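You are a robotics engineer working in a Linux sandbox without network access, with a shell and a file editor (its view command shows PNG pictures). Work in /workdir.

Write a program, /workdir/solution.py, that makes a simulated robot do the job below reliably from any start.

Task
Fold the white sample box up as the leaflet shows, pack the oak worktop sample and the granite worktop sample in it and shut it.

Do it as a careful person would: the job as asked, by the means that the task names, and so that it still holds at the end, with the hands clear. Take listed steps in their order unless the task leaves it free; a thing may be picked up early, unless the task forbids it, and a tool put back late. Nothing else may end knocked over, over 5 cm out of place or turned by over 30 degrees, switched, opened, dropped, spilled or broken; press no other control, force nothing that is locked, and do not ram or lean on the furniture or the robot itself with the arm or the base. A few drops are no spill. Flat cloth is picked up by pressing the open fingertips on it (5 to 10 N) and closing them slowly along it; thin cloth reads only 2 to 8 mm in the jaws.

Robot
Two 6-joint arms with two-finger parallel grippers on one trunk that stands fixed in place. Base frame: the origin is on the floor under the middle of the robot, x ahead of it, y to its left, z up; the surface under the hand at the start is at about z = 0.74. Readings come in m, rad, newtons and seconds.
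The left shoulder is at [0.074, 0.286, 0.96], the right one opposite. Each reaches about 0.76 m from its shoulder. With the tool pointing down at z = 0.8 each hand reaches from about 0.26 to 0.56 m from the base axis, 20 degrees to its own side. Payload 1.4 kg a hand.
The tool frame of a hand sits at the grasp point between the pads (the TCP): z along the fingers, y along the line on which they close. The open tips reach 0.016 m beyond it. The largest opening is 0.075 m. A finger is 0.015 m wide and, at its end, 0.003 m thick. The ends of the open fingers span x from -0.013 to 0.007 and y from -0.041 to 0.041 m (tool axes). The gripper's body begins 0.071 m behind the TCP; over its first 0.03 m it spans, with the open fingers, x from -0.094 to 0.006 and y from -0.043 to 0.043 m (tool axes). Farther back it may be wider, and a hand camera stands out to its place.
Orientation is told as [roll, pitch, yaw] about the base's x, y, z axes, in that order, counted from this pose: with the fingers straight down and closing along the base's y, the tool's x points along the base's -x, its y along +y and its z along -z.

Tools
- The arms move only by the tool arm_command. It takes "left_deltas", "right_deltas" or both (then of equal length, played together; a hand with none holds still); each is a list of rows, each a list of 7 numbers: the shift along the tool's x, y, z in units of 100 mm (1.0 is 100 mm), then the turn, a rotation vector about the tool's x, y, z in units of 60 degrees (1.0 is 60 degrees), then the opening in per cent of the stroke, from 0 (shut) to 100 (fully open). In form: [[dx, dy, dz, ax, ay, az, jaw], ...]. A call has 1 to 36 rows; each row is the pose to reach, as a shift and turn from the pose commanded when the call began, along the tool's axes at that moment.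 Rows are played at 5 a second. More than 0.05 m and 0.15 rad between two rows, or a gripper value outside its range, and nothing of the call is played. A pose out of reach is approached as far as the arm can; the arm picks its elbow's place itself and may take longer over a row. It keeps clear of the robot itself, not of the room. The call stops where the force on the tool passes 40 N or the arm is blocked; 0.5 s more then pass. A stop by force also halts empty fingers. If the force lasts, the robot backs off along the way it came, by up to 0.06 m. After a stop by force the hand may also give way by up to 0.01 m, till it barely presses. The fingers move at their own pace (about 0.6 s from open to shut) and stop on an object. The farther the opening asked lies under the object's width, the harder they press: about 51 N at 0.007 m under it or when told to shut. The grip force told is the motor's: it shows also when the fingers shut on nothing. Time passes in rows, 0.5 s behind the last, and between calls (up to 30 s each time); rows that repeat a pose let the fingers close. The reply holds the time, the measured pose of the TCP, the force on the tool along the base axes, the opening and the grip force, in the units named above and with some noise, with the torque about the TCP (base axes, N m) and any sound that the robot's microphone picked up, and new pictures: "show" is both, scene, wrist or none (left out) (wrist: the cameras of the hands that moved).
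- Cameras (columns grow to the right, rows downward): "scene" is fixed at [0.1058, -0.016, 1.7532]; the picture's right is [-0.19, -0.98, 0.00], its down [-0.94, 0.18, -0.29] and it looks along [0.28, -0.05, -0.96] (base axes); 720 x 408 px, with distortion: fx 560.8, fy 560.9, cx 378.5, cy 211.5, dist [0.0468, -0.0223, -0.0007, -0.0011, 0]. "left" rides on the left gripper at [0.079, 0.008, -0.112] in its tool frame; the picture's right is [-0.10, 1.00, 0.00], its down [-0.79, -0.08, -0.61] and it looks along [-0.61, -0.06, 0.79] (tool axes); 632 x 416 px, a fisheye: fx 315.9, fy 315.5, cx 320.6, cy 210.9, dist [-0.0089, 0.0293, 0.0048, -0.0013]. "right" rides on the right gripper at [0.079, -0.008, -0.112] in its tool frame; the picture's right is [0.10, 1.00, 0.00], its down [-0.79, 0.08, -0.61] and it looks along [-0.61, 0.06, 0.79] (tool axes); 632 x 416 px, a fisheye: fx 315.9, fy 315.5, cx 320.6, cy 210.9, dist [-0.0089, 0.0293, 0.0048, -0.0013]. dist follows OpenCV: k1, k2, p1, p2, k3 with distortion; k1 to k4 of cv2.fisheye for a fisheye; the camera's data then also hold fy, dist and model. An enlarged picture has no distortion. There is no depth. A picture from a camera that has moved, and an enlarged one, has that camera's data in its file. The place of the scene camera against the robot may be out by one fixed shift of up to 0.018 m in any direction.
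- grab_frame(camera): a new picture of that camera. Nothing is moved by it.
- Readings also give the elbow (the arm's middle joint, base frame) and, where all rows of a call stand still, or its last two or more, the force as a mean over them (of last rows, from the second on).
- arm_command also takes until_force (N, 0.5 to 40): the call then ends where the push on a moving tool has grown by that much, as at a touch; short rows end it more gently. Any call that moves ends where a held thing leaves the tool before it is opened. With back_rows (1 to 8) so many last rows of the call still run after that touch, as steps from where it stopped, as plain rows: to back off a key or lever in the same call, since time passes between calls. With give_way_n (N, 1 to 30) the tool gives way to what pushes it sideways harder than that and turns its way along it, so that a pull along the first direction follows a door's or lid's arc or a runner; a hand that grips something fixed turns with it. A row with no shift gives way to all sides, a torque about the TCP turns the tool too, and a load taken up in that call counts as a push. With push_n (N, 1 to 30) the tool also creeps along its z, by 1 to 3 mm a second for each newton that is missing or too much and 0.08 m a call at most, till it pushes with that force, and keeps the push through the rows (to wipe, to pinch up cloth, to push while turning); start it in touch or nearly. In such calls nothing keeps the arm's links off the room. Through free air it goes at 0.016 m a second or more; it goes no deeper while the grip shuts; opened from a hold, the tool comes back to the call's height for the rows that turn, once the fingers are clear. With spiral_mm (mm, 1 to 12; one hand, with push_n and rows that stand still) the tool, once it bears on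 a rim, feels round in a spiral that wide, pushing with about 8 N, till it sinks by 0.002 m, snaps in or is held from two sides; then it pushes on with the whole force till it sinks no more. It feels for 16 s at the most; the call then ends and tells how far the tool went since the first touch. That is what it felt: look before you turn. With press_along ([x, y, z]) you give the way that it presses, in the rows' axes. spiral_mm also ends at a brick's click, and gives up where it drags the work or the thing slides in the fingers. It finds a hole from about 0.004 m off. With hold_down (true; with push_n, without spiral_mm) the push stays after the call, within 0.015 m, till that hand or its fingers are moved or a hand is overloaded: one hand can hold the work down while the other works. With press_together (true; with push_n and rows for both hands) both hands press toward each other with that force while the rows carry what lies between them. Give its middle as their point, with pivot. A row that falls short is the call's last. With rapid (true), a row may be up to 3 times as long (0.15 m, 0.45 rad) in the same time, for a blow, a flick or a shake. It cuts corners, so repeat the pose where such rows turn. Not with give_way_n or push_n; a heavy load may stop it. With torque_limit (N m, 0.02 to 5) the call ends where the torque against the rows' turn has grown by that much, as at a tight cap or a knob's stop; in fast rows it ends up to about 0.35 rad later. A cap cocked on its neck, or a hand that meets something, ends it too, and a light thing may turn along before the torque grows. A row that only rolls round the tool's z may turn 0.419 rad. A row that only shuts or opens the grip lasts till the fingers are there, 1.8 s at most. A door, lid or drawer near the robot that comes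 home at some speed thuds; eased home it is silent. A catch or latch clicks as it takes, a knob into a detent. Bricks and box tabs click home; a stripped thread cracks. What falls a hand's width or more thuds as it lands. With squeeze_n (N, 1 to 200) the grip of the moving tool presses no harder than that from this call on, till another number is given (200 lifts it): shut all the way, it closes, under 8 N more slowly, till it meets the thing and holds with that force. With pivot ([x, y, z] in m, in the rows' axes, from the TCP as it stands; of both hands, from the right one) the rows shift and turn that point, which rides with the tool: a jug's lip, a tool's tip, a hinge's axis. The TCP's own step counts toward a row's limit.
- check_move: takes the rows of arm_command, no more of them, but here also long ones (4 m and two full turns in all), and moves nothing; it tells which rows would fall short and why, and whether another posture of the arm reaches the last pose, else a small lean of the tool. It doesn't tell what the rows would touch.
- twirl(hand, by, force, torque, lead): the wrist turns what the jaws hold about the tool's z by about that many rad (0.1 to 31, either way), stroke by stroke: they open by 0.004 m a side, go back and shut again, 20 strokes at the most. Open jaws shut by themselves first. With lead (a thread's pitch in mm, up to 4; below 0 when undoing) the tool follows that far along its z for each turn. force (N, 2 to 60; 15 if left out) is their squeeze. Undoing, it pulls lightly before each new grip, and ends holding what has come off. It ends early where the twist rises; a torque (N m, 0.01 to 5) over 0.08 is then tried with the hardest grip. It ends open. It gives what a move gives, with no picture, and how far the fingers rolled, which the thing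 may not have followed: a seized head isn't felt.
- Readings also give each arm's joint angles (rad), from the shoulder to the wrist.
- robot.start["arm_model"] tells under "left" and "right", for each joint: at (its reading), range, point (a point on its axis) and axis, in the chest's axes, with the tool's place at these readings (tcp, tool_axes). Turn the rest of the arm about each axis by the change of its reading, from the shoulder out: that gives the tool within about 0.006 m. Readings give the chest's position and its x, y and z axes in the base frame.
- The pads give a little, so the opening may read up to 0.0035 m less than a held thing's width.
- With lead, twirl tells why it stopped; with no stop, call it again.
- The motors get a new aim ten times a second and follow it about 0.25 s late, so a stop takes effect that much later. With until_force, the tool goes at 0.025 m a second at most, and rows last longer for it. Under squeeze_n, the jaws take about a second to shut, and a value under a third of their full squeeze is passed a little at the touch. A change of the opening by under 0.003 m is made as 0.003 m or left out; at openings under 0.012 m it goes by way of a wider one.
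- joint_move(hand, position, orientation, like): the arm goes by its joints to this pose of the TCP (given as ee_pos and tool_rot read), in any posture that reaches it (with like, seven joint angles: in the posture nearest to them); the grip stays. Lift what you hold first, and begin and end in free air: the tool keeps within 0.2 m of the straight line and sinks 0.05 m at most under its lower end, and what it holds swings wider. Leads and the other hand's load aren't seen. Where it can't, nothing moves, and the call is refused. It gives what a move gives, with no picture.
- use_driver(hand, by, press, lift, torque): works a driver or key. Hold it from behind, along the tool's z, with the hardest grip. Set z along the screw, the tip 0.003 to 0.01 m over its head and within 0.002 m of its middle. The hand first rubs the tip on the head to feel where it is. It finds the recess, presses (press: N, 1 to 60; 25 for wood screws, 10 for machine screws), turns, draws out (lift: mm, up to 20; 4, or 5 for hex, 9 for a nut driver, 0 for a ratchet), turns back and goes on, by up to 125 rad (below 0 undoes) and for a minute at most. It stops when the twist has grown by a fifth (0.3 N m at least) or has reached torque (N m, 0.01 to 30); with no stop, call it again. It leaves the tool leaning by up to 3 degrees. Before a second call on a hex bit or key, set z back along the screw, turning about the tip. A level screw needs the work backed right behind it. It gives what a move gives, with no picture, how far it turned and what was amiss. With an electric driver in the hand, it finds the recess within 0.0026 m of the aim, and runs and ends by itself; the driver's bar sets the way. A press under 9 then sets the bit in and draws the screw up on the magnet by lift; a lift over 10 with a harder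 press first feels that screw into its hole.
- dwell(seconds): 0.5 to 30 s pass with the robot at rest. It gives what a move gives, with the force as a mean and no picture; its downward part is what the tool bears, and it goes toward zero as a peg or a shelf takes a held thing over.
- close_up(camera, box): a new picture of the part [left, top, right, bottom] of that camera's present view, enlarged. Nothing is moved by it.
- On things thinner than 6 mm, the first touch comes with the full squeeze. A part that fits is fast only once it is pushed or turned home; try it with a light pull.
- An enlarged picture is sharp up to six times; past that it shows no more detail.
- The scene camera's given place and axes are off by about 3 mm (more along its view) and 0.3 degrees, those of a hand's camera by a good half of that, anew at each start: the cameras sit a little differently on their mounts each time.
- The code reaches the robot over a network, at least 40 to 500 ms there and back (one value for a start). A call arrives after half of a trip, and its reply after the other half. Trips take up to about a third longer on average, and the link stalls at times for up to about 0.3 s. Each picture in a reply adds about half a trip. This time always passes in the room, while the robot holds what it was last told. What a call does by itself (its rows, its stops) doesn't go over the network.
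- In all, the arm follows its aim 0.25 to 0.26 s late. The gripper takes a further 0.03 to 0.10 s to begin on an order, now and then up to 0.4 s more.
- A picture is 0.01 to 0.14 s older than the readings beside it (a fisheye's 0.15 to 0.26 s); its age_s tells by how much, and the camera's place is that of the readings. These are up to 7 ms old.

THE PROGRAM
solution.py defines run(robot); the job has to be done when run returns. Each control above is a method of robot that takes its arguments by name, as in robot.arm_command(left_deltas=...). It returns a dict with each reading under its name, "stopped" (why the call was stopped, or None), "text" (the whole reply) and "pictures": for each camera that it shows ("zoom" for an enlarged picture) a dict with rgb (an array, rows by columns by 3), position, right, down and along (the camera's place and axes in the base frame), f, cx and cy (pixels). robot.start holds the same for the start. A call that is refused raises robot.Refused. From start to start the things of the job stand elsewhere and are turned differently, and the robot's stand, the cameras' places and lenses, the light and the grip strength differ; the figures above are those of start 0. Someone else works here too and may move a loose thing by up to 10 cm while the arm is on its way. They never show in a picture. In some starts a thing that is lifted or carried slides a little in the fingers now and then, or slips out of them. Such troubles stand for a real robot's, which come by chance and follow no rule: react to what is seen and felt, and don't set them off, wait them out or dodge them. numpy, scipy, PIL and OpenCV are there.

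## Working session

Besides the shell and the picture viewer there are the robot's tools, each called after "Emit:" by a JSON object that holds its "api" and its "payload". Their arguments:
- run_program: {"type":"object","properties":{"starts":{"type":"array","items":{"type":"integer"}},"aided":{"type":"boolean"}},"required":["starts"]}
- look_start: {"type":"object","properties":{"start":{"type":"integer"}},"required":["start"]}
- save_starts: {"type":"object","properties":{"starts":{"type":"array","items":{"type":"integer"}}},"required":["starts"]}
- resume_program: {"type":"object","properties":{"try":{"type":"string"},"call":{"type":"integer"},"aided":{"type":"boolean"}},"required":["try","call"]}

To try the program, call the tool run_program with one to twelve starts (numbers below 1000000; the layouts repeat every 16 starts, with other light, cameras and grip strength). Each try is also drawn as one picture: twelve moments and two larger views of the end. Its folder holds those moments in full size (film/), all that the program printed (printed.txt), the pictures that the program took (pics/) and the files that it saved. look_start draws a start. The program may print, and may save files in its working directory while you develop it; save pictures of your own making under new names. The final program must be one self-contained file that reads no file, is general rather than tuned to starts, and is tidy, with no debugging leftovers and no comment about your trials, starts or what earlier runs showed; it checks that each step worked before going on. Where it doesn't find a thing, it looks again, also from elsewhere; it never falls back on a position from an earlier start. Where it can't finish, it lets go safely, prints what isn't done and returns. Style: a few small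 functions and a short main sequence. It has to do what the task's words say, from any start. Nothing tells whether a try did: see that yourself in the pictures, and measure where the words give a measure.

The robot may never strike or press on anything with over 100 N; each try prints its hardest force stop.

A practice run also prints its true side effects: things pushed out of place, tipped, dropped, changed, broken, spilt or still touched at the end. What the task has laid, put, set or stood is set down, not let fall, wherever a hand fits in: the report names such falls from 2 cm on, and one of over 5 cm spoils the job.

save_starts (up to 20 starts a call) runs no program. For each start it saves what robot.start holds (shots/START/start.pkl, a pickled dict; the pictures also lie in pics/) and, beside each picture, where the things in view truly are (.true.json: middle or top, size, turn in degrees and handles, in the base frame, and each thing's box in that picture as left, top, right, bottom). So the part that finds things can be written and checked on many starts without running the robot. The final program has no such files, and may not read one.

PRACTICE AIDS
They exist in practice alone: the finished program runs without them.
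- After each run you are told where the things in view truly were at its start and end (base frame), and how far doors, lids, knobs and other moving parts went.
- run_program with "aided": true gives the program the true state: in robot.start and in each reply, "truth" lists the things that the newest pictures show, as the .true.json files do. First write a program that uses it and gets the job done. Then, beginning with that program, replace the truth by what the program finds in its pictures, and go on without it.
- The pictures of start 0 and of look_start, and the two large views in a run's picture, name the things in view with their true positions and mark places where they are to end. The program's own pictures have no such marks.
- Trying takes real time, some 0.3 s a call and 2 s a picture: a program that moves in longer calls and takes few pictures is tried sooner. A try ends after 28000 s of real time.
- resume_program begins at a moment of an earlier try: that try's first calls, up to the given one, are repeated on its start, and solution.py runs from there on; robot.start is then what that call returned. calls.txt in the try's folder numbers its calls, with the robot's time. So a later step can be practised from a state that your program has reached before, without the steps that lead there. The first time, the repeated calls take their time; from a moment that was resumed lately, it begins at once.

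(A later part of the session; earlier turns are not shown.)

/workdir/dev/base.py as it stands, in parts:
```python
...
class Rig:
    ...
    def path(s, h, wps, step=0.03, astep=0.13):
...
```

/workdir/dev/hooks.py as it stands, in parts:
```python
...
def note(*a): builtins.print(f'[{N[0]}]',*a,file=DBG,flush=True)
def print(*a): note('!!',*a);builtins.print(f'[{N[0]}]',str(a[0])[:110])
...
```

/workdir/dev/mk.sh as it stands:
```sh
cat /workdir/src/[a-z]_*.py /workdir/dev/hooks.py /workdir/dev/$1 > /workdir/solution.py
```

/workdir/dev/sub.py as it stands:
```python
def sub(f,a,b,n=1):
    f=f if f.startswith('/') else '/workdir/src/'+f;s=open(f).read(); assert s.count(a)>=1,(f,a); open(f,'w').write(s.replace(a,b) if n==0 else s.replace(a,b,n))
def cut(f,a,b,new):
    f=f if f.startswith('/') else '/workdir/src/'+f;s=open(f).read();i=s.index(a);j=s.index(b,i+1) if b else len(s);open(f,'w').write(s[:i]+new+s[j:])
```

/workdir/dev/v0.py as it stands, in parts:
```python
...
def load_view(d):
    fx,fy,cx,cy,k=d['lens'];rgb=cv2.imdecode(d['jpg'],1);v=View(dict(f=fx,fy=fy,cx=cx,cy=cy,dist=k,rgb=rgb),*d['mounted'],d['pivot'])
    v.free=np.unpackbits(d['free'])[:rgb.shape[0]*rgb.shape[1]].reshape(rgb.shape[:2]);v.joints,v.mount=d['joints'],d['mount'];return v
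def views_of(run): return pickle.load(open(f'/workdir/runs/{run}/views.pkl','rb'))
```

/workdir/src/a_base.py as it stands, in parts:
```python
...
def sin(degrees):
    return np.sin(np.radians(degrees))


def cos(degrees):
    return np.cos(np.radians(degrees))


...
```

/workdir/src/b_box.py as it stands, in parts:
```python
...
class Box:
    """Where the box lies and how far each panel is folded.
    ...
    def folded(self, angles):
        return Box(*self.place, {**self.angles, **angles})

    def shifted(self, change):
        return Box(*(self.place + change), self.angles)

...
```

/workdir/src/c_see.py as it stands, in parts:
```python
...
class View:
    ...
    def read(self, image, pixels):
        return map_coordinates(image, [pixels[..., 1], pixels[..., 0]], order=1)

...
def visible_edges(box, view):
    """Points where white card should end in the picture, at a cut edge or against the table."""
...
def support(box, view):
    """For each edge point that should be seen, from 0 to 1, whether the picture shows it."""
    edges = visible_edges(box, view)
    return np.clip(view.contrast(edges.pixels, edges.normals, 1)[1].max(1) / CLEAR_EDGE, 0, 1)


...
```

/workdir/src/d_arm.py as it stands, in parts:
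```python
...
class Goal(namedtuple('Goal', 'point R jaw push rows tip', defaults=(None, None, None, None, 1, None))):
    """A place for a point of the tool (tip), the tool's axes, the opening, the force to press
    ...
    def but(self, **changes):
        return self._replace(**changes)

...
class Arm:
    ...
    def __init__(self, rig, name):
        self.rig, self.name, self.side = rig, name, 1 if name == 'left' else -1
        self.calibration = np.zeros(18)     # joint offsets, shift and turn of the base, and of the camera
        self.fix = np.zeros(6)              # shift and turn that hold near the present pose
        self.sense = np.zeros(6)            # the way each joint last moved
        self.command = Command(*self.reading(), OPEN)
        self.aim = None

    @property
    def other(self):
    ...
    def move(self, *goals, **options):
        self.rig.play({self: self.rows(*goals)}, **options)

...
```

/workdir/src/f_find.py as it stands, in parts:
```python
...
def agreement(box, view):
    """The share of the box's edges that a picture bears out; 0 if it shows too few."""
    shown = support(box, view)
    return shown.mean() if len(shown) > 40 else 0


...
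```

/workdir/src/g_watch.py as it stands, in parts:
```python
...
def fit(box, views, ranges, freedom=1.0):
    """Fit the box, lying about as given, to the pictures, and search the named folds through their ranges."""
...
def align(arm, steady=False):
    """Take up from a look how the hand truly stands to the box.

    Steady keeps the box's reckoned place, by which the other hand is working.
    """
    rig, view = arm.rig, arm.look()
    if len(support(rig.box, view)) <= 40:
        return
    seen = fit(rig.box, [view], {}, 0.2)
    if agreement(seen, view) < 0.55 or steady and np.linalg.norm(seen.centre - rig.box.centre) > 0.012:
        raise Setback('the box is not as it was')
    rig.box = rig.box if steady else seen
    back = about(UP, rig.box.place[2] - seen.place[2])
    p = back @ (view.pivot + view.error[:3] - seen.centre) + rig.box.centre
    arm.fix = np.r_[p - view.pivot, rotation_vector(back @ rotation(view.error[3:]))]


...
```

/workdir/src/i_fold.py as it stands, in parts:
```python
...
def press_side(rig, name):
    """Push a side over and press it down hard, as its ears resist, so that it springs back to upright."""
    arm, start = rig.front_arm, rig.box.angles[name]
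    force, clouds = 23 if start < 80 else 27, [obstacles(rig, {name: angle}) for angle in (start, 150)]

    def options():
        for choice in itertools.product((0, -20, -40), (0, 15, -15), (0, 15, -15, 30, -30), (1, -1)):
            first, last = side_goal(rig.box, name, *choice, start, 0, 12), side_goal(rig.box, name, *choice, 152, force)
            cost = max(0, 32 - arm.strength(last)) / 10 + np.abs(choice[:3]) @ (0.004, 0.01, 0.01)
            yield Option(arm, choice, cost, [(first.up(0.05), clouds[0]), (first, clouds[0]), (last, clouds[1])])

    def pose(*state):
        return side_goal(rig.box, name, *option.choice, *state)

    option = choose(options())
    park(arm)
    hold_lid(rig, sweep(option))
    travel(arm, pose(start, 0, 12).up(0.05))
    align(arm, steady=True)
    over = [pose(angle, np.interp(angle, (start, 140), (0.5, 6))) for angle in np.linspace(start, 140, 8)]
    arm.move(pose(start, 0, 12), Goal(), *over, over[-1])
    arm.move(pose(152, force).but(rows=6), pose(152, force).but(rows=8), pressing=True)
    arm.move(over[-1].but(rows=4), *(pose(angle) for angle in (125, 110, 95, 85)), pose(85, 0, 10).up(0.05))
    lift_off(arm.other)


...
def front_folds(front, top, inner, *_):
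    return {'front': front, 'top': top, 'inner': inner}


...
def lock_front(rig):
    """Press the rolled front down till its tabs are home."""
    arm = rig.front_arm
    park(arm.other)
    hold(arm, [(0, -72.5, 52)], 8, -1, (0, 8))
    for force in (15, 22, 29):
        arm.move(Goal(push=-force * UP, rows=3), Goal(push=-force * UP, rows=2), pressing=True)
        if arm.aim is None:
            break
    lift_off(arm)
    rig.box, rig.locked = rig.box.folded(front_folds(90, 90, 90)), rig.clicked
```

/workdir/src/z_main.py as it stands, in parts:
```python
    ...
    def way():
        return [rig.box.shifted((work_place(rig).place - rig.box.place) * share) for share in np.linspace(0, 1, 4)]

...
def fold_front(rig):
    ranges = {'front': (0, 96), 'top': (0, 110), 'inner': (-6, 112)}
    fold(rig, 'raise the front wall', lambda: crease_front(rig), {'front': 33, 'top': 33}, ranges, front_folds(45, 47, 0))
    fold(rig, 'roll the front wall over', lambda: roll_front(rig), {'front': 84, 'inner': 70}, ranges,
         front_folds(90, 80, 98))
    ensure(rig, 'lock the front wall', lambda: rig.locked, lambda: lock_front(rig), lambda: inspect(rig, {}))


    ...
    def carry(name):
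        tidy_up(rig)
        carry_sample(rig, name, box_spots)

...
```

View /tmp/a.png

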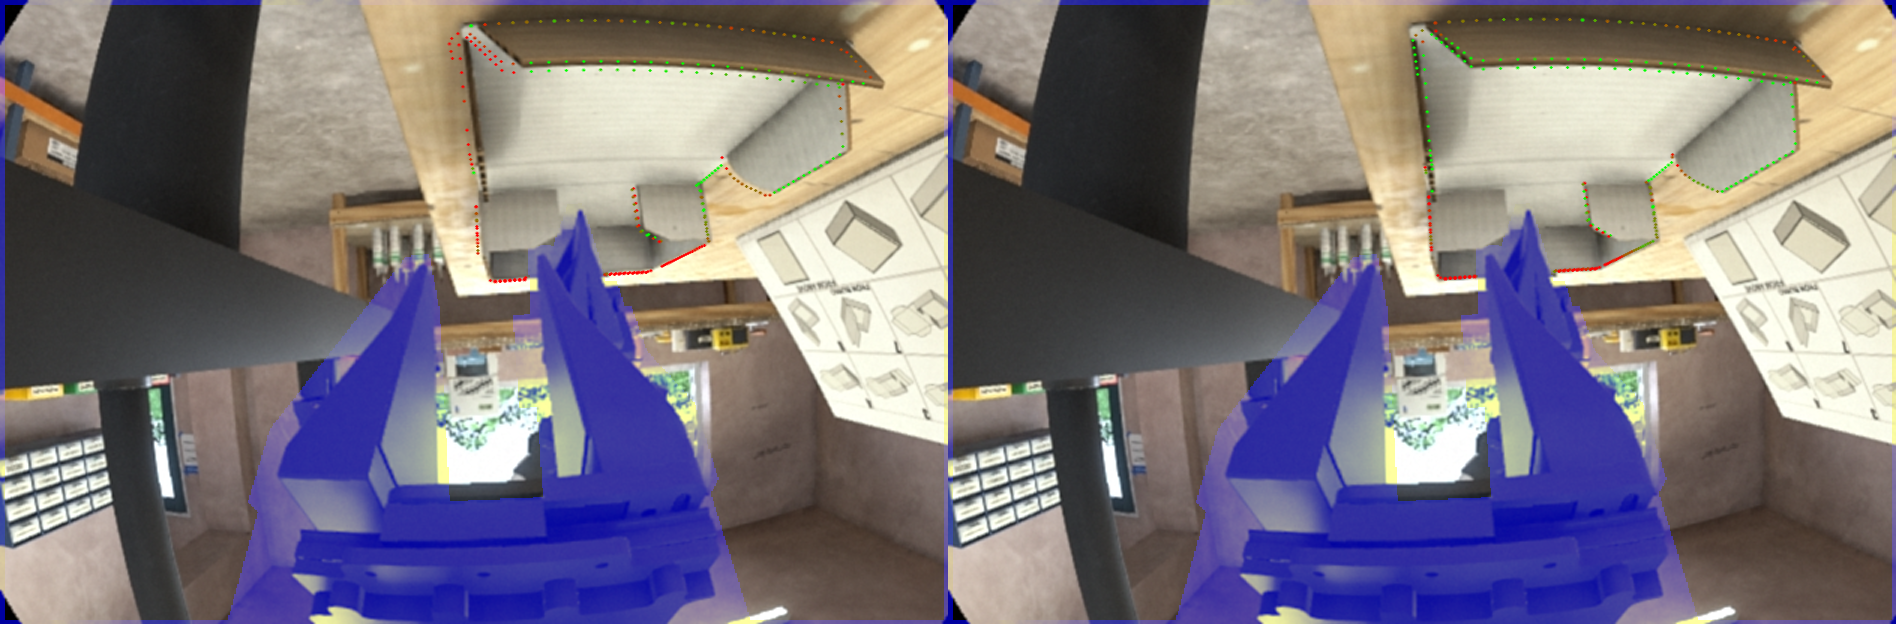

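```bash
cd /workdir && sed -n '/^Edges/,$p' src/c_see.py | head -215
```

```text
Edges = namedtuple('Edges', 'panels points pixels normals')
CLEAR_EDGE = 0.05


def visible_edges(box, view):
    """Points where white card should end in the picture, at a cut edge or against the table."""
    R, p = box.frames()
    middle = box.carry(RIM_PANEL, RIM)
    outward, face = np.einsum('nij,nj->ni', R[RIM_PANEL], RIM_NORMAL), R[RIM_PANEL, :, 2]
    distance = np.linalg.norm(view.eye - middle, axis=1, keepdims=True)
    sight, pixel = (view.eye - middle) / distance, distance / view.lens[0]
    nearer = np.sign((face * sight).sum(1, keepdims=True))
    facing = (outward * sight).sum(1, keepdims=True)
    across = np.cross(np.cross(outward, face), sight)
    length = np.linalg.norm(across, axis=1, keepdims=True)
    across *= np.sign((across * (outward - (facing > 0) * nearer * face)).sum(1, keepdims=True)) / length
    probe = across * (CARD / 2 * MM + 2.5 * pixel)
    targets = np.vstack([middle, middle - probe, middle + probe, middle + across * MM])
    depth = box.depths(view.eye, targets).reshape(len(p), 4, -1)
    depth[RIM_PANEL, 0, np.arange(len(RIM))] = np.inf
    front, inside, outside, beside = depth.min(0)
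    shown = (front > 1 - 0.5 * MM / distance[:, 0]) & (length[:, 0] > 0.35)
    cut = RIM_CUT & (facing * CARD * MM > 0.9 * pixel)[:, 0]
    near = shown & np.isfinite(inside) & (cut | np.isinf(outside) & np.isinf(beside))
    far = shown & np.isfinite(outside) & cut
    half = np.where(RIM_CUT[:, None], nearer * UP, np.einsum('nji,nj->ni', R[RIM_PANEL], across)) * CARD / 2 * MM
    panels = np.r_[RIM_PANEL[near], RIM_PANEL[far]]
    points = np.vstack([(RIM + half)[near], (RIM - half)[far]])
    world = box.carry(panels, points)
    pixels = view.project(world)
    along = np.cross(outward, face)
    tangent = unit(view.project(world + np.vstack([along[near], along[far]]) * MM) - pixels)
    normals = tangent[:, ::-1] * [1, -1]
    darker = view.project(world + np.vstack([across[near], -across[far]]) * MM) - pixels
    normals *= np.sign((darker * normals).sum(1, keepdims=True))
    keep = view.sees(pixels + 3 * normals) & view.sees(pixels - 3 * normals)
    return Edges(panels[keep], points[keep], pixels[keep], normals[keep])


def support(box, view):
    """For each edge point that should be seen, from 0 to 1, whether the picture shows it."""
    edges = visible_edges(box, view)
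    return np.clip(view.contrast(edges.pixels, edges.normals, 1)[1].max(1) / CLEAR_EDGE, 0, 1)


def evidence(box, views):
    return sum((support(box, view) - 0.45).sum() for view in views)


def slide(box, view):
    """The small shift and turn on the table that lays most edges on those of the picture."""
    edges = visible_edges(box, view)
    offsets, fall = view.contrast(edges.pixels, edges.normals, 40)
    shown = maximum_filter1d(np.clip(fall / CLEAR_EDGE, 0, 1), 5, axis=1)
    steps = np.diag([2 * MM, 2 * MM, 0.7])
    moves = np.array([((view.project(box.shifted(step).carry(edges.panels, edges.points)) - edges.pixels)
                       * edges.normals).sum(1) for step in steps])
    trials = np.array(list(itertools.product(range(-8, 9), repeat=3)))
    index = np.clip(np.round(2 * (trials @ moves - offsets[0])), 0, len(offsets) - 1).astype(int)
    score = shown[np.arange(len(shown)), index].sum(1) - 0.03 * (trials ** 2).sum(1)
    return trials[score.argmax()] @ steps


def match_edges(box, view, reach):
    """The edges that the picture shows nearby, moved to where it shows them."""
    edges = visible_edges(box, view)
    offsets, fall = view.contrast(edges.pixels, edges.normals, reach + 1)
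    peak = (fall[:, 1:-1] > fall[:, :-2]) & (fall[:, 1:-1] >= fall[:, 2:])
    worth = peak * np.minimum(fall[:, 1:-1], 2 * CLEAR_EDGE) * (1 - 0.5 * (offsets[1:-1] / reach) ** 2)
    k, rows = worth.argmax(1) + 1, np.arange(len(fall))
    before, here, after = fall[rows, k - 1], fall[rows, k], fall[rows, k + 1]
    offset = offsets[k] + 0.25 * (before - after) / np.minimum(before - 2 * here + after, -1e-9)
    found = Edges(edges.panels, edges.points, edges.pixels + offset[:, None] * edges.normals, edges.normals)
    return Edges(*(column[worth.max(1) > 0.4 * CLEAR_EDGE] for column in found))


def refine(box, views, loose=(), freedom=1.0, doubt=(3 * MM, 0.012), reaches=(5, 3, 2, 2)):
    """Fit the box's place, the loose folds (name and spread) and each camera's error to the pictures.

    Returns the box and the information matrix of the fit, cameras last.
    """
    start, own, names = box, 3 + len(loose), [name for name, _ in loose]
    spread = np.r_[np.array([0.02, 0.02, 6]) * freedom + 1e-7, [degrees for _, degrees in loose],
                   np.tile(np.repeat(doubt, 3), len(views))]
    x = np.r_[np.zeros(own), np.concatenate([view.error for view in views])] / spread

    def apply(x):
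        value = x * spread
        for view, error in zip(views, value[own:].reshape(-1, 6)):
            view.correct(error)
        return start.shifted(value[:3]).folded({n: start.angles[n] + v for n, v in zip(names, value[3:])})

    def misses(x):
        trial = apply(x)
        return np.concatenate([((view.project(trial.carry(e.panels, e.points)) - e.pixels) * e.normals).sum(1)
                               for view, e in zip(views, matches)])

    for reach in reaches:
        matches = [match_edges(apply(x), view, reach) for view in views]
        miss = misses(x)
        J = np.stack([(misses(x + 1e-3 * step) - miss) / 1e-3 for step in np.eye(len(x))], 1)
        change, scale = np.zeros(len(x)), max(0.7, reach / 4)
        for _ in range(6):
            weight = 0.15 / (scale ** 2 + (miss + J @ change) ** 2)
            information = J.T @ (J * weight[:, None]) + np.eye(len(x))
            change = -np.linalg.solve(information, J.T @ (weight * miss) + x)
        x = x + change
    return apply(x), information / np.outer(spread, spread)


def unfold(box, views, ranges):
    """Try the folds through their ranges, one after another, for the best evidence."""
    for name in list(ranges) * min(len(ranges), 2):
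        trials = [box.folded({name: angle}) for angle in np.arange(ranges[name][0], ranges[name][1] + 1, 2.0)]
        box = max(trials, key=lambda trial: evidence(trial, views))
    return box


CELL = 4 * MM
PLAN = np.stack(np.meshgrid(np.arange(0.06, 0.86, CELL), np.arange(-0.72, 0.72, CELL), indexing='ij'), -1)
Ground = namedtuple('Ground', 'seen paler brighter grain')


def ground(view, height=0.0):
    """The picture laid on the table's plan, its colour and brightness taken against the wood's."""
    pixels = view.project(np.dstack([PLAN, np.full(PLAN.shape[:2], TABLE + height)]))
    seen = view.sees(pixels) & (np.linalg.norm(PLAN - view.eye[:2], axis=2) < 2 * (view.eye[2] - TABLE))
    detail = np.abs(view.brightness - cv2.medianBlur(view.brightness, 5))
    chroma, brightness, grain = (view.read(image, pixels) for image in (view.chroma, view.brightness, detail))
    usable = seen & (brightness > np.percentile(brightness[seen], 80) - 0.6)
    wood = usable & (chroma < np.percentile(chroma[usable], 20) + 0.12)
    return Ground(seen, chroma - np.median(chroma[wood]), brightness - np.median(brightness[wood]), grain)


def ramp(value, low, high):
    return np.clip((value - low) / (high - low), 0, 1)


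def matches(feature, seen, silhouette, yaws):
    """Places (score, x, y, yaw) where a shape is filled with the feature and its surround is not."""
    image, found = np.float32((feature - 0.5) * seen), []
    for yaw in yaws:
        shape = silhouette(yaw)
        ring = cv2.dilate(shape, np.ones((9, 9))) - shape
        score = cv2.filter2D(image, -1, shape / shape.sum() - ring / ring.sum(), borderType=cv2.BORDER_CONSTANT)
        found.append((score.max(), *PLAN[np.unravel_index(score.argmax(), score.shape)], yaw))
    return sorted(found, reverse=True)


def box_silhouette(box, eye, yaw):
    """The box turned to this yaw, as it covers the table round its middle when seen from the eye."""
    turned = Box(*box.place[:2], yaw, box.angles)
    R, p = turned.frames()
    shape = np.zeros((201, 201), np.float32)
    for k, panel in enumerate(PANELS.values()):
        points = np.array(panel.outline) * MM @ R[k, :, :2].T + p[k]
        flat = eye + (points - eye) * (eye[2] - TABLE) / np.maximum(eye[2] - points[:, 2:], 0.05)
        cv2.fillPoly(shape, [np.int32(np.round((flat - box.centre)[:, 1::-1] / CELL + 100))], 1)
    return shape


def locate(box, view, yaws):
    """Look for the box all over a picture; returns a few likely places, the best first."""
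    table = ground(view)
    card = ramp(table.paler, 0.08, 0.22) * ramp(table.brighter, -0.6, -0.3)
    likely = []
    for _, *place in matches(card, table.seen, lambda yaw: box_silhouette(box, view.eye, yaw), yaws):
        if len(likely) < 4 and all(cos(place[2] - other.place[2]) < cos(8) for other in likely):
            likely.append(Box(*place, box.angles))
    return likely


SAMPLE = np.array([100, 52, 20]) * MM


def sample_silhouette(yaw):
    x, y, _ = np.moveaxis(np.dstack([*np.mgrid[-20:21, -20:21], np.zeros((41, 41))]) * CELL @ about(UP, yaw), -1, 0)
    return np.float32(ramp(SAMPLE[0] / 2 - abs(x), -CELL, CELL / 2) * ramp(SAMPLE[1] / 2 - abs(y), -CELL, CELL / 2))


def spot_sample(name, view, allowed):
    """The score and the place (x, y, yaw) of what looks most like the sample."""
    table = ground(view, 0.6 * SAMPLE[2])
    if name == 'oak':
        feature = ramp(-table.paler, 0.05, 0.2) * ramp(table.brighter, -1.5, -1.1)
    else:
        paler, brighter, grain = (cv2.blur(image, (3, 3)) for image in table[1:])
        feature = ramp(paler, 0.05, 0.2) * ramp(-brighter, 0.0, 0.25) * ramp(grain, 0.012, 0.03)
    score, *place = matches(feature, table.seen & allowed, sample_silhouette, range(0, 180, 3))[0]
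    return score, np.array(place)


def table_limits(views, box):
    """The x of the table's near edge, and the x and the span in y of the leaflet's foot."""
    flat = np.dstack([PLAN - box.centre[:2], np.zeros(PLAN.shape[:2])]) @ box.axes
    covered = cv2.dilate(np.uint8(panel_at(flat) >= 0), np.ones((5, 5))) > 0
    tables = [ground(view) for view in views]
    seen = sum(t.seen & ~covered for t in tables)
    bare = sum(t.seen & ~covered & (t.paler < 0.13) & (t.brighter > -0.5) for t in tables)
    x, y = PLAN[:, 0, 0], PLAN[0, :, 1]
    middle = abs(y) < 0.45
    off = (seen[:, middle].sum(1) > 30) & (2 * bare[:, middle].sum(1) < seen[:, middle].sum(1))
    edge = x[off & (x < box.centre[0])].max(initial=0.1)
    pale = np.uint8((2 * bare < seen) & (x[:, None] > box.centre[0]))
    _, labels, stats, _ = cv2.connectedComponentsWithStats(cv2.morphologyEx(pale, cv2.MORPH_OPEN, np.ones((7, 7))))
    widths = [(stats[k, cv2.CC_STAT_WIDTH], k) for k in np.unique(labels[:, abs(y - box.centre[1]) < 0.15])[1:]]
    if not widths:
        return edge, (x[-1], 0, 0)
    leaflet = labels == max(widths)[1]
    foot = x[leaflet.any(1)].min()
    span = y[leaflet[x < foot + 0.06].any(0)]
    return edge, (foot, min(span.min(), span.max() - 0.42), max(span.max(), span.min() + 0.42))
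```

Emit:
{"api": "resume_program", "payload": {"try": "097_start8", "call": 1}}

```text
start 8: the program ran to its end; ended at 25 s after 9 calls; force stops 0; side effects: none; picture: runs/101_start8/film.png
truly, at the start (base frame, m): white sample box middle [0.435, -0.031, 0.741], turned 4.0 degrees; oak worktop sample middle [0.518, 0.355, 0.75], turned 154.0 degrees; white sample box inside top [0.435, -0.03, 0.743], turned 4.0 degrees; granite worktop sample middle [0.533, -0.407, 0.75], turned 36.0 degrees; white sample box left lid wing middle [0.321, 0.162, 0.741], turned to 0.0 degrees (shut 90.0, open 0.0); white sample box left front ear middle [0.331, -0.141, 0.741], turned to -0.0 degrees (shut 90.0, open 0.0); white sample box lid middle [0.421, 0.165, 0.741], turned to 0.0 degrees (shut 90.0, open 0.0); white sample box lid flap middle [0.415, 0.257, 0.741], turned to 0.0 degrees (shut 90.0, open 0.0); white sample box inner wall middle [0.446, -0.188, 0.741], turned to 0.0 degrees (shut 90.0, open 0.0); white sample box wall top middle [0.444, -0.16, 0.741], turned to -0.0 degrees (shut 90.0, open 0.0); white sample box left back ear middle [0.317, 0.061, 0.741], turned to 0.0 degrees (shut 90.0, open 0.0); white sample box back wall middle [0.428, 0.07, 0.741], turned to -0.0 degrees (shut 90.0, open 0.0); white sample box front wall middle [0.442, -0.132, 0.741], turned to -0.0 degrees (shut 90.0, open 0.0); white sample box left side middle [0.324, -0.039, 0.741], turned to 0.0 degrees (shut 90.0, open 0.0); white sample box right lid wing middle [0.521, 0.176, 0.741], turned to 0.0 degrees (shut 90.0, open 0.0); white sample box right back ear middle [0.539, 0.077, 0.741], turned to 0.0 degrees (shut 90.0, open 0.0)
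truly, at the end (base frame, m): white sample box middle [0.435, -0.031, 0.741], turned 4.0 degrees; oak worktop sample middle [0.518, 0.355, 0.75], turned 154.0 degrees; white sample box inside top [0.435, -0.03, 0.743], turned 4.0 degrees; granite worktop sample middle [0.533, -0.407, 0.75], turned 36.0 degrees; white sample box left lid wing middle [0.321, 0.162, 0.741], turned to 0.0 degrees (shut 90.0, open 0.0); white sample box lid middle [0.421, 0.165, 0.741], turned to 0.0 degrees (shut 90.0, open 0.0); white sample box lid flap middle [0.415, 0.257, 0.741], turned to 0.0 degrees (shut 90.0, open 0.0); white sample box left back ear middle [0.317, 0.061, 0.741], turned to 0.0 degrees (shut 90.0, open 0.0); white sample box back wall middle [0.428, 0.07, 0.741], turned to -0.0 degrees (shut 90.0, open 0.0); white sample box right lid wing middle [0.521, 0.176, 0.741], turned to 0.0 degrees (shut 90.0, open 0.0); white sample box right back ear middle [0.539, 0.077, 0.741], turned to 0.0 degrees (shut 90.0, open 0.0); white sample box left side middle [0.324, -0.039, 0.741], turned to 0.0 degrees (shut 90.0, open 0.0); white sample box left front ear middle [0.331, -0.141, 0.741], turned to -0.0 degrees (shut 90.0, open 0.0); white sample box inner wall middle [0.446, -0.188, 0.741], turned to 0.0 degrees (shut 90.0, open 0.0); white sample box right side middle [0.546, -0.024, 0.741], turned to 0.0 degrees (shut 90.0, open 0.0); white sample box wall top middle [0.444, -0.16, 0.741], turned to -0.0 degrees (shut 90.0, open 0.0)
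truly, parts that move: white sample box left lid wing turns from 90 (shut) to 0 (open) degrees: 0 at the start, 0 to 0 on the way, 0 at the end; white sample box left front ear turns from 90 (shut) to 0 (open) degrees: -0 at the start, -0 to -0 on the way, -0 at the end; white sample box lid turns from 90 (shut) to 0 (open) degrees: 0 at the start, 0 to 0 on the way, 0 at the end; white sample box lid flap turns from 90 (shut) to 0 (open) degrees: 0 at the start, 0 to 0 on the way, 0 at the end; white sample box inner wall turns from 90 (shut) to 0 (open) degrees: 0 at the start, 0 to 0 on the way, 0 at the end; white sample box wall top turns from 90 (shut) to 0 (open) degrees: -0 at the start, -0 to -0 on the way, -0 at the end; white sample box left back ear turns from 90 (shut) to 0 (open) degrees: 0 at the start, 0 to 0 on the way, 0 at the end; white sample box back wall turns from 90 (shut) to 0 (open) degrees: -0 at the start, -0 to -0 on the way, -0 at the end
```

```bash
cd /workdir && grep -n "def agreement" -A8 src/*.py; cat > /tmp/v.py <<'E'
exec(open('/workdir/dev/v0.py').read())
rng=np.random.default_rng(0)
G=[];W=[]
for run in ('097_start3','097_start12'):
  for d in views_of(run):
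    if 'align' not in d['tag']: continue
    v=load_view(d);b=Box(*d['box'][0],d['box'][1])
    if len(support(b,v))<=40: continue
    s=fit(b,[v],{},0.2);g=agreement(s,v)
    a=rng.uniform(0,6.28);m=rng.uniform(0.02,0.07)
    b2=b.shifted(np.array([m*np.cos(a),m*np.sin(a),rng.uniform(-8,8)]))
    w=np.nan
    if len(support(b2,v))>40:
        s2=fit(b2,[v],{},0.2)
        if np.linalg.norm(s2.centre-s.centre)>0.008: w=agreement(s2,v)
    G.append((round(g,2),d['n'],d['tag'][-3]));W.append(round(w,2))
print(sorted(G)[:14]);print(sorted([w for w in W if w==w])[::-1])
E
python /tmp/v.py
```

```text
src/f_find.py:3:def agreement(box, view):
src/f_find.py-4-    """The share of the box's edges that a picture bears out; 0 if it shows too few."""
src/f_find.py-5-    shown = support(box, view)
src/f_find.py-6-    return shown.mean() if len(shown) > 40 else 0
src/f_find.py-7-
src/f_find.py-8-
src/f_find.py-9-def register(box, view, yaws):
src/f_find.py-10-    """Find the flat blank in a picture whose camera may be some degrees off; returns a sighting or None."""
src/f_find.py-11-    best = None
[(np.float64(0.47), 447, 'take'), (np.float64(0.53), 415, 'take'), (np.float64(0.53), 431, 'take'), (np.float64(0.54), 463, 'take'), (np.float64(0.77), 374, 'lever'), (np.float64(0.8), 412, 'hold'), (np.float64(0.81), 259, 'reach_under_front'), (np.float64(0.81), 428, 'hold'), (np.float64(0.81), 444, 'hold'), (np.float64(0.81), 460, 'hold'), (np.float64(0.82), 221, 'reach_under_front'), (np.float64(0.85), 283, 'hold'), (np.float64(0.86), 177, 'hold'), (np.float64(0.86), 366, 'lever')]
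[np.float64(0.79), np.float64(0.76), np.float64(0.64), np.float64(0.62), np.float64(0.62), np.float64(0.6), np.float64(0.6), np.float64(0.59), np.float64(0.58), np.float64(0.57), np.float64(0.55), np.float64(0.51), np.float64(0.5), np.float64(0.5), np.float64(0.5), np.float64(0.49), np.float64(0.48), np.float64(0.46), np.float64(0.46), np.float64(0.44), np.float64(0.41), np.float64(0.4), np.float64(0.4), np.float64(0.37), np.float64(0.37), np.float64(0.37), np.float64(0.36), np.float64(0.35), np.float64(0.35), np.float64(0.35), np.float64(0.34), np.float64(0.34), np.float64(0.34), np.float64(0.34), np.float64(0.34), np.float64(0.33), np.float64(0.33), np.float64(0.32), np.float64(0.32), np.float64(0.32), np.float64(0.3), np.float64(0.3), np.float64(0.3), np.float64(0.3), np.float64(0.29), np.float64(0.29), np.float64(0.28), np.float64(0.28), np.float64(0.28), np.float64(0.27), np.float64(0.26), np.float64(0.26), np.float64(0.26), np.float64(0.25), np.float64(0.25), np.float64(0.25), np.float64(0.24), np.float64(0.23), np.float64(0.22), np.float64(0.22), np.float64(0.21), np.float64(0.21), np.float64(0.21), np.float64(0.2), np.float64(0.2), np.float64(0.2), np.float64(0.2), np.float64(0.2), np.float64(0.18), np.float64(0.17), np.float64(0.17), np.float64(0.17), np.float64(0.17), np.float64(0.16), np.float64(0.16), np.float64(0.15), np.float64(0.13), np.float64(0.13), np.float64(0.13), np.float64(0.12)]
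```

```bash
cd /workdir && sed -n '1,/^Edges/p' src/c_see.py; cat > /tmp/v.py <<'E'
exec(open('/workdir/dev/v0.py').read())
def ag(b,v):
    e=visible_edges(b,v);s=support(b,v);w=1/np.linalg.norm(b.carry(e.panels,e.points)-v.eye,axis=1)
    out=v.read(v.rgb.max(2).astype('f4'),e.pixels+3*e.normals)<250
    return round(s.mean(),2),round(s@w/w.sum(),2),round(s[out].mean(),2)
for d in views_of('097_start3'):
    if d['n'] not in (415,447,374,412,259): continue
    v=load_view(d);b=Box(*d['box'][0],d['box'][1]);s=fit(b,[v],{},0.2);print(d['n'],*ag(s,v))
E
python /tmp/v.py
```

```text
# -------------------------------------------------------------------- seeing

FINGER = np.array([[-14, -1, 18], [8, -1, 18], [-14, 6, 18], [8, 6, 18], [9, -1, -71], [9, 27, -71],
                   [9, 28, -52], [-80, -1, -71], [-80, 27, -71], [-45, -1, -35]]) * MM


class View:
    """A picture of a hand camera, with the camera's place and what the hands hide."""

    def __init__(self, picture, position, axes, pivot, hands=()):
        self.lens = picture['f'], picture['fy'], picture['cx'], picture['cy'], picture['dist']
        self.rgb, self.pivot, self.mounted = picture['rgb'], pivot, (position, axes)
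        self.correct(np.zeros(6))
        light = np.log(cv2.GaussianBlur(self.rgb.astype('f4'), (0, 0), 0.9) + 12)
        self.brightness, self.chroma = light[..., 1], light[..., 2] - light[..., 0]
        whiteness = light[..., 2] - 0.55 * light[..., 0]
        self.slope = np.gradient(whiteness)[::-1]
        self.free = np.zeros(self.chroma.shape, np.uint8)
        self.free[3:-3, 3:-3] = 1
        for points in hands:
            cv2.fillConvexPoly(self.free, cv2.convexHull(np.int32(self.project(points))), 0)

    def correct(self, error):
        """Put the camera off its reckoned place by a shift and a turn about the hand."""
        position, axes = self.mounted
        turn = rotation(error[3:])
        self.error, self.axes = error, turn @ axes
        self.eye = turn @ (position - self.pivot) + self.pivot + error[:3]

    def project(self, points):
        fx, fy, cx, cy, k = self.lens
        x, y, z = np.moveaxis((points - self.eye) @ self.axes, -1, 0)
        r = np.hypot(x, y) + 1e-12
        t = np.minimum(np.arctan2(r, z), 1.6)
        scale = t * np.polyval([*k[3::-1], 1], t * t) / r
        return np.stack([x * scale * fx + cx, y * scale * fy + cy], -1)

    def read(self, image, pixels):
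        return map_coordinates(image, [pixels[..., 1], pixels[..., 0]], order=1)

    def sees(self, pixels):
        return self.read(self.free.astype('f4'), pixels) > 0.99

    def contrast(self, pixels, normals, reach):
        """Offsets along the normals, and how sharply the whiteness falls at each."""
        offsets = np.arange(-reach, reach + 0.1, 0.5)
        line = pixels[:, None] + normals[:, None] * offsets[:, None]
        fall = -sum(self.read(self.slope[i], line) * normals[:, i, None] for i in (0, 1))
        return offsets, fall * self.sees(line)


Edges = namedtuple('Edges', 'panels points pixels normals')
374 0.77 0.81 0.77
412 0.8 0.75 0.82
415 0.53 0.63 0.64
447 0.47 0.56 0.59
```

```bash
cd /workdir && cat > /tmp/p.py <<'E'
import sys;sys.path.insert(0,'/workdir/dev')
from sub import *
cut('f_find.py','def agreement','def register','''def agreement(box, view):
    """The share of the box's edges, by their length in a picture, that it bears out; 0 if it shows too few."""
    edges, shown = visible_edges(box, view), support(box, view)
    distances = np.linalg.norm(box.carry(edges.panels, edges.points) - view.eye, axis=1)
    return np.average(shown, weights=1 / distances) if len(shown) > 40 else 0


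''')
sub('g_watch.py','''    if agreement(seen, view) < 0.55 or steady and np.linalg.norm(seen.centre - rig.box.centre) > 0.012:
        raise''','''    arm.in_doubt = agreement(seen, view) < (0.35 if arm.in_doubt else 0.55)
    if arm.in_doubt or steady and np.linalg.norm(seen.centre - rig.box.centre) > 0.012:
        raise''')
sub('g_watch.py','''    Steady keeps the box's reckoned place, by which the other hand is working.
''','''    Steady keeps the box's reckoned place, by which the other hand is working. A poor
    match is a setback; less is asked of the next one, as the box is inspected in between.
''')
sub('d_arm.py','''        self.aim = None

    @property''','''        self.aim, self.in_doubt = None, False

    @property''')
sub('i_fold.py','''rig.box, rig.locked = rig.box.folded(front_folds(90, 90, 90)), rig.clicked''','''rig.box = rig.box.folded({**front_folds(90, 81, 98), 'near front ear': 90, 'far front ear': 90})
    rig.locked = rig.clicked''')
sub('i_fold.py','force, clouds = 23 if start < 80 else 27,','force, clouds = 26 if start < 80 else 28,')
E
python /tmp/p.py
cat > dev/h2.py <<'E'
FROM=('097_start8',215);WATCH=('roll_front','lock_front');ASSIST=True
def main(rig):
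    fold_front(rig)
E
sh dev/mk.sh h2.py; cat dev/w.sh
```

```text
grep -v "align\|hold\|lift_off\|plan" /workdir/runs/$1*/dbg.txt | sed 's/err \[[^]]*\] [-0-9.]*//; s/; the commanded pose.*//' | tr -s ' ' | awk '/peek/{sub(/^\[[0-9]*\] peek/,"");printf "%s",$0;next}{printf "\n%s",$0}' | cut -c1-200 | head -${2:-60}; echo
```

Emit:
{"api": "resume_program", "payload": {"try": "097_start8", "call": 215, "aided": true}}

```text
start 8: the program ran to its end; ended at 905 s after 170 calls; force stops 0; side effects: none; picture: runs/102_start8/film.png
truly, at the start (base frame, m): white sample box middle [0.435, -0.031, 0.741], turned 4.0 degrees; oak worktop sample middle [0.518, 0.355, 0.75], turned 154.0 degrees; white sample box inside top [0.435, -0.03, 0.743], turned 4.0 degrees; granite worktop sample middle [0.533, -0.407, 0.75], turned 36.0 degrees; white sample box left lid wing middle [0.321, 0.162, 0.741], turned to 0.0 degrees (shut 90.0, open 0.0); white sample box left front ear middle [0.331, -0.141, 0.741], turned to -0.0 degrees (shut 90.0, open 0.0); white sample box lid middle [0.421, 0.165, 0.741], turned to 0.0 degrees (shut 90.0, open 0.0); white sample box lid flap middle [0.415, 0.257, 0.741], turned to 0.0 degrees (shut 90.0, open 0.0); white sample box inner wall middle [0.446, -0.188, 0.741], turned to 0.0 degrees (shut 90.0, open 0.0); white sample box wall top middle [0.444, -0.16, 0.741], turned to -0.0 degrees (shut 90.0, open 0.0); white sample box left back ear middle [0.317, 0.061, 0.741], turned to 0.0 degrees (shut 90.0, open 0.0); white sample box back wall middle [0.428, 0.07, 0.741], turned to -0.0 degrees (shut 90.0, open 0.0); white sample box front wall middle [0.442, -0.132, 0.741], turned to -0.0 degrees (shut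 90.0, open 0.0); white sample box left side middle [0.324, -0.039, 0.741], turned to 0.0 degrees (shut 90.0, open 0.0); white sample box right lid wing middle [0.521, 0.176, 0.741], turned to 0.0 degrees (shut 90.0, open 0.0); white sample box right back ear middle [0.539, 0.077, 0.741], turned to 0.0 degrees (shut 90.0, open 0.0)
truly, at the end (base frame, m): white sample box middle [0.391, -0.017, 0.741], turned 4.0 degrees; oak worktop sample middle [0.518, 0.355, 0.75], turned 154.0 degrees; white sample box inside top [0.391, -0.015, 0.743], turned 4.0 degrees; granite worktop sample middle [0.533, -0.407, 0.75], turned 36.0 degrees; white sample box inner wall middle [0.397, -0.105, 0.8], turned to 72.2 degrees (shut 90.0, open 0.0); white sample box left front ear middle [0.338, -0.095, 0.767], turned to 87.6 degrees (shut 90.0, open 0.0); white sample box wall top middle [0.398, -0.124, 0.784], turned to 21.7 degrees (shut 90.0, open 0.0); white sample box left side middle [0.304, -0.023, 0.766], turned to 87.7 degrees (shut 90.0, open 0.0); white sample box front wall middle [0.397, -0.109, 0.761], turned to 52.2 degrees (shut 90.0, open 0.0); white sample box right front ear middle [0.455, -0.089, 0.768], turned to 85.3 degrees (shut 90.0, open 0.0); white sample box left back ear middle [0.291, 0.076, 0.766], turned to -14.3 degrees (shut 90.0, open 0.0); white sample box right side middle [0.479, -0.011, 0.766], turned to 86.8 degrees (shut 90.0, open 0.0); white sample box lid flap middle [0.372, 0.271, 0.742], turned to 0.7 degrees (shut 90.0, open 0.0); white sample box back wall middle [0.385, 0.084, 0.741], turned to 0.0 degrees (shut 90.0, open 0.0); white sample box left lid wing middle [0.278, 0.176, 0.742], turned to 0.2 degrees (shut 90.0, open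 0.0); white sample box right back ear middle [0.478, 0.089, 0.766], turned to -11.6 degrees (shut 90.0, open 0.0)
truly, parts that move: white sample box left lid wing turns from 90 (shut) to 0 (open) degrees: 0 at the start, 0 to 0.2 on the way, 0.2 at the end; white sample box left front ear turns from 90 (shut) to 0 (open) degrees: -0 at the start, -0 to 98.6 on the way, 87.6 at the end; white sample box lid turns from 90 (shut) to 0 (open) degrees: 0 at the start, -0.2 to 9.5 on the way, 6.4 at the end; white sample box lid flap turns from 90 (shut) to 0 (open) degrees: 0 at the start, 0 to 0.7 on the way, 0.7 at the end; white sample box inner wall turns from 90 (shut) to 0 (open) degrees: 0 at the start, 0 to 125.8 on the way, 72.2 at the end; white sample box wall top turns from 90 (shut) to 0 (open) degrees: -0 at the start, -6 to 98.3 on the way, 21.7 at the end; white sample box left back ear turns from 90 (shut) to 0 (open) degrees: 0 at the start, -14.4 to 0 on the way, -14.3 at the end; white sample box back wall turns from 90 (shut) to 0 (open) degrees: -0 at the start, -2.6 to 5.7 on the way, 0 at the end
[385] END could not roll the front wall over
```

```bash
cd /workdir && sh dev/w.sh 102 | tail -42
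```

```text
[271] roll_front r [ 0.1 -73.3 28.3] aim [ 0. -78. 24.4] F [ 1.4 0.6 17.4] o 8.0 top=56.2 inner=122.7
[273] roll_front r [ -0.3 -72.6 5.4] aim [ 0. -78. 24.4] F [-1.6 -0.5 3. ] o 10.8 inner=120.1 lid=0.9 back=-1.2
[275] roll_front r [ -0.1 -73.6 5.5] aim [ 0. -78. 24.4] F [-2.7 -0.3 0.7] o 8.5 top=58.6 back=-2.3
[277] roll_front r [ 0.5 -73.1 6.9] aim [ 0. -78. 24.4] F [ 3.1 2.4 -2.5] o 11.1 top=56.5 back=-1.1
[279] roll_front r [ 0.5 -70.5 14.8] aim [ 0. -78. 24.4] F [-0.5 -0.5 -2.1] o 14.8 inner=117.2 top=54.8 back=0.8
[281] roll_front r [ 0.6 -67.6 19. ] aim [ 0. -78. 24.4] F [ 1.3 1.3 -1. ] o 22.5 inner=112.3 front=88.8 top=48.0 top=33.0 inner=93.3 lid=8.2 front=78.5 back=4.9 front=77.3 lid=4.9
[290] see front=50/52 top=109/22* inner=-1/72* lid=0/5* moved [ 1.7 17.9 0.2] 0.87 0.78
[297] see moved [ 6.7 -17.4 1.2] 0.92 0.80 
[305] roll_front r [ -3.2 -83.2 15.1] aim [ 0. -82.7 23.6] F [ 0.3 -1.6 3. ] o 46.8 inner=85.3 top=32.2 front=70.7 nfe=92.6 ffe=91.6 ns=88.1 fs=88.0
[307] STOP stopped in row 8 (right hand): the held thing left the tool
[308] roll_front r [ -3.6 -77.6 12.1] aim [ -0. -78. 24.4] F [-2.9 -4.6 3. ] o 30.4 inner=109.4 front=87.4 top=40.6 nfe=89.4 ffe=89.4 ns=89.4 fs=89.3
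[310] STOP stopped in row 6 (right hand): the held thing left the tool
[311] roll_front r [ -3.9 -78.7 11.7] aim [ -0. -78. 24.4] F [-0.6 -5. 2.6] o 22.5 inner=117.4 front=90.5 top=48.1 fs=88.1
[313] STOP stopped in row 3 (right hand): the held thing left the tool
[314] STOP stopped in row 7 (right hand): the held thing left the tool
[315] roll_front r [ -3.8 -77.9 13.5] aim [ -0. -78. 24.4] F [ 0.3 -3.1 -0.5] o 13.3 inner=120.6 top=53.1
[317] roll_front r [ -3.7 -76.8 11.8] aim [ -0. -78. 24.4] F [3. 0.9 0. ] o 8.4 top=57.9 back=-0.8
[319] roll_front r [ -3.6 -77.7 10.6] aim [ -0. -78. 24.4] F [-1.4 -1. 5.5] o 8.4 
[321] roll_front r [ -3. -76.7 11. ] aim [ -0. -78. 24.4] F [ 0.2 -0.8 1.3] o 10.8 inner=119.4
[323] roll_front r [ -2.9 -77.4 10.8] aim [ -0. -78. 24.4] F [ 1.8 -0.4 3.8] o 8.4 inner=120.8 top=58.6
[325] roll_front r [ -2.7 -76.2 11.5] aim [ -0. -78. 24.4] F [ 0. -1.2 -1.2] o 10.9 inner=119.3 top=57.2
[327] roll_front r [ -2.7 -74.5 15.9] aim [ -0. -78. 24.4] F [-0.7 -0.5 -2. ] o 14.3 inner=116.4 top=55.5
[329] roll_front r [ -1.7 -70.8 22.7] aim [ -0. -78. 24.4] F [ 1.8 -0.6 -1. ] o 22.5 inner=110.0 front=88.7 top=47.3 top=30.7 inner=89.1 lid=9.5 front=74.5 nfe=88.1 ffe=88.1 back=4.6 lid=5.2
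[338] see front=51/52 top=24/22 inner=72/72 lid=0/5* moved [-1.5 18.3 -0.1] 0.89 0.80
[345] see moved [ 5.1 -21.3 0.2] 0.88 0.80 
[353] roll_front r [ -3.7 -83.4 16.1] aim [ -0. -82.7 23.6] F [-0. -2. 3.2] o 47.0 inner=84.7 top=32.0 front=69.3 nfe=91.3 ffe=90.3
[355] STOP stopped in row 9 (right hand): the held thing left the tool
[356] roll_front r [ -4. -77.2 15.4] aim [ 0. -78. 24.4] F [-4.3 -5.3 3.8] o 30.5 inner=106.8 front=87.0 top=41.1 nfe=89.4 ns=89.2 fs=89.1
[358] roll_front r [ -4.4 -78. 15.3] aim [ 0. -78. 24.4] F [-4.2 -5.6 4.1] o 23.1 inner=113.0 front=90.5 top=50.4
[360] STOP stopped in row 3 (right hand): the held thing left the tool
[361] STOP stopped in row 6 (right hand): the held thing left the tool
[362] roll_front r [ -4.1 -77.6 15.2] aim [ 0. -78. 24.4] F [ 2.9 -1.4 -0.6] o 12.7 inner=120.9 top=53.0
[364] roll_front r [ -3.9 -76.4 15.2] aim [ 0. -78. 24.4] F [ 4.1 -0.4 0.6] o 8.3 top=57.4
[366] roll_front r [ -3.7 -77.6 14. ] aim [ 0. -78. 24.4] F [-3.1 -0.8 5.6] o 8.3 
[368] roll_front r [ -2.5 -75.4 13.8] aim [ 0. -78. 24.4] F [-4.3 -2. 2.8] o 11.5 inner=120.2 top=55.2
[370] roll_front r [ -2.3 -77. 13.7] aim [ 0. -78. 24.4] F [-2.2 -2.5 3.9] o 8.3 inner=121.6 top=57.7
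[372] roll_front r [ -1.5 -75.8 14. ] aim [ 0. -78. 24.4] F [ 2. -0. 1.7] o 11.1 inner=119.7 top=56.2
[374] roll_front r [ -1.4 -74.1 16.7] aim [ 0. -78. 24.4] F [ 3.2 0.1 -2. ] o 14.6 inner=116.3 top=54.7
[376] roll_front r [ -1.3 -70.9 20.8] aim [ 0. -78. 24.4] F [-0.4 -1.2 -2.5] o 22.4 inner=110.0 front=88.6 top=47.1 top=28.3 inner=93.8 lid=9.3 front=76.0 nfe=88.4 back=4.7 lid=7.0
[385] see front=50/52 top=26/22* inner=70/72 lid=0/7* moved [-0.9 16.3 0.1] 0.87 0.82
[385] !! END could not roll the front wall over
```

```bash
cd /workdir && sh dev/w.sh 102 | head -19 | grep -v STOP; sed -n 1,60p src/b_box.py
```

```text
 
[223] roll_front r [ -3.2 -83.5 20.4] aim [ -0. -82.7 23.6] F [-0.2 -1.7 4.3] o 47.2 top=76.3 front=89.8 inner=6.4 nfe=93.2 ffe=95.8 fs=87.0
[226] roll_front r [ -3.5 -77.5 22.7] aim [ 0. -78. 24.4] F [-3.3 -5.3 8. ] o 30.9 top=98.3 inner=36.3 nfe=92.0 ffe=91.9 ns=90.7 fs=90.7
[228] roll_front r [ -3. -78.2 22.9] aim [ 0. -78. 24.4] F [-1.5 -5.6 7. ] o 23.9 inner=65.6 top=91.4
[230] roll_front r [ -2.5 -75.8 23.2] aim [ 0. -78. 24.4] F [ 3.9 -1.3 3.3] o 15.8 top=76.5 inner=90.0 ffe=92.2
[232] roll_front r [ -1.8 -75.7 23. ] aim [ 0. -78. 24.4] F [ 1.8 -0.4 3.3] o 8.7 top=69.2 inner=110.8 nfe=89.6 ffe=89.6
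[234] roll_front r [ -2. -77.2 21.9] aim [ 0. -78. 24.4] F [ 2.1 -0.3 11.7] o 8.7 
[236] roll_front r [ 0.2 -74.6 18.5] aim [ 0. -78. 24.4] F [-2.4 -2.7 5. ] o 13.6 inner=99.6 top=71.8 ns=89.1 fs=88.7
[238] roll_front r [ 0.2 -76.5 18.3] aim [ 0. -78. 24.4] F [-0.4 -2.1 7.7] o 8.5 inner=110.8 top=69.3
[240] roll_front r [ 0.5 -75.1 18.6] aim [ 0. -78. 24.4] F [-2.4 -2.5 2.3] o 12.0 inner=105.1
[242] roll_front r [ 1. -73.6 19.4] aim [ 0. -78. 24.4] F [-1.4 -2.3 -1.2] o 15.5 inner=98.8
[244] roll_front r [ 1.4 -70.6 21.9] aim [ 0. -78. 24.4] F [-1.5 -0.6 -0.4] o 22.3 inner=86.5 top=53.9 lid=8.3 inner=63.2 front=71.4 nfe=88.0 ffe=88.0 back=4.7 lid=-0.2 front=52.1 ffe=85.4 fs=86.8 bac
[253] see front=54/52 top=92/54* inner=23/63* fs=91/87* moved [ 0.8 0.4 -0.3] 0.87 0.84 
[261] roll_front r [ -3.1 -85.6 15.8] aim [ 0. -82.7 23.6] F [ 0. -2.3 5.5] o 47.0 inner=65.6 front=61.8 nfe=90.1 ffe=91.8 ns=90.0 fs=90.1
[263] roll_front r [ -0.9 -74.9 38.8] aim [ 0. -78. 24.4] F [ -3.6 -11. 12.6] o 37.5 inner=125.8 top=-6.0 front=77.7 nfe=98.6 ffe=99.2 ns=92.1 back=2.0 fs=92.2
[265] roll_front r [ -0.7 -69.5 33. ] aim [ 0. -78. 24.4] F [ 0.7 -5.6 10.7] o 27.9 inner=124.6 top=10.3 front=90.8 nfe=96.2 ffe=97.6 back=0.0
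[267] roll_front r [ -0.2 -71.5 32. ] aim [ 0. -78. 24.4] F [ 0.4 -1.1 6.1] o 14.4 top=43.0 inner=120.0 nfe=90.0 ffe=90.0 fs=90.6
[269] roll_front r [ 0. -71.7 29.7] aim [ 0. -78. 24.4] F [ 2.8 -0.5 6. ] o 8.1 top=54.3 inner=123.9 lid=1.5 back=-2.1
# ------------------------------------------------------------------- the box

CARD = 2.8
Panel = namedtuple('Panel', 'parent hinge outward outline')


def rectangle(x0, x1, y0, y1):
    return [(x0, y0), (x1, y0), (x1, y1), (x0, y1)]


def symmetric(half):
    return half + [(-x, y) for x, y in half[::-1]]


def blank():
    """The panels as they lie flat, parents first."""
    inner = [(31, -181), (34, -184), (63, -184), (66, -181), (81.5, -181), (83.5, -132.3)]
    panels = {
        'floor': Panel(None, 0, (0, 0), rectangle(-86.4, 86.4, -76.5, 76.7)),
        'front': Panel('floor', 76.5, (0, -1), rectangle(-88.5, 88.5, -125.5, -76.5)),
        'top': Panel('front', 125.5, (0, -1), rectangle(-83.5, 83.5, -132.3, -125.5)),
        'inner': Panel('top', 132.3, (0, -1), symmetric(inner)),
        'back': Panel('floor', 76.7, (0, 1), rectangle(-87.5, 87.5, 76.7, 125.7)),
        'lid': Panel('back', 125.7, (0, 1), rectangle(-83, 83, 125.7, 268.7)),
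        'flap': Panel('lid', 268.7, (0, 1), symmetric([(78, 268.7), (78, 271.5), (66, 312)]))}
    front_ear = [(90, -73.3), (90, -134), (124, -134), (134.5, -114), (134.5, -73.3)]
    back_ear = [(90, 73.3), (134.5, 73.3), (134.5, 112), (124, 131), (90, 131)]
    wing = [(82.1, 133.5), (90, 134.5), (100, 141), (110, 154), (124, 178), (124, 249), (82.1, 264)]
    for where, s in (('near', -1), ('far', 1)):
        side = where + ' side'
        for name, parent, hinge, outward, outline in (
                (side, 'floor', 86.4, (s, 0), rectangle(86.4, 136.5, -74.5, 74.5)),
                (where + ' front ear', side, 73.3, (0, -1), front_ear),
                (where + ' back ear', side, 73.3, (0, 1), back_ear),
                (where + ' wing', 'lid', 82.1, (s, 0), wing)):
            panels[name] = Panel(parent, hinge, outward, [(s * x, y) for x, y in outline])
    return panels


PANELS = blank()
NAMES = list(PANELS)


def panel_map():
    """Half-millimetre raster of the flat blank that holds each panel's number."""
    raster = np.full((1200, 600), -1, np.int16)
    for k, panel in enumerate(PANELS.values()):
        cv2.fillPoly(raster, [np.int32(np.round((np.array(panel.outline) + (150, 250)) * 2))], k)
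    return raster


PANEL_MAP = panel_map()


def panel_at(flat):
    column = np.clip(flat[..., 0] * 2000 + 300.5, 0, 599).astype(int)
    return PANEL_MAP[np.clip(flat[..., 1] * 2000 + 500.5, 0, 1199).astype(int), column]


def rim_points(step=5):
```

```bash
cd /workdir && cat > dev/h2.py <<'E'
FROM=('102_start8',232);WATCH=('main',)
def main(rig):
    a=rig.front_arm;g=a.aim;B=rig.box
    def go(j,F,y=0,**o):
        a.move(Goal(jaw=j,push=B.way(0,y,-F),rows=3),Goal(push=B.way(0,y,-F),rows=4),pressing=True,**o);note('j',j,'F',F,o,rig.last[a.name+'_grasp_force'])
        if a.aim is None: a.aim=g.but(jaw=j,push=np.zeros(3))
    go(0,4,squeeze_n=10);go(0,15);go(0,26);go(0,26,squeeze_n=7);go(0,26,squeeze_n=4);go(0,10,squeeze_n=2);go(16,4,squeeze_n=200);go(24,2)
E
sh dev/mk.sh h2.py
```

```text
(no output)
```

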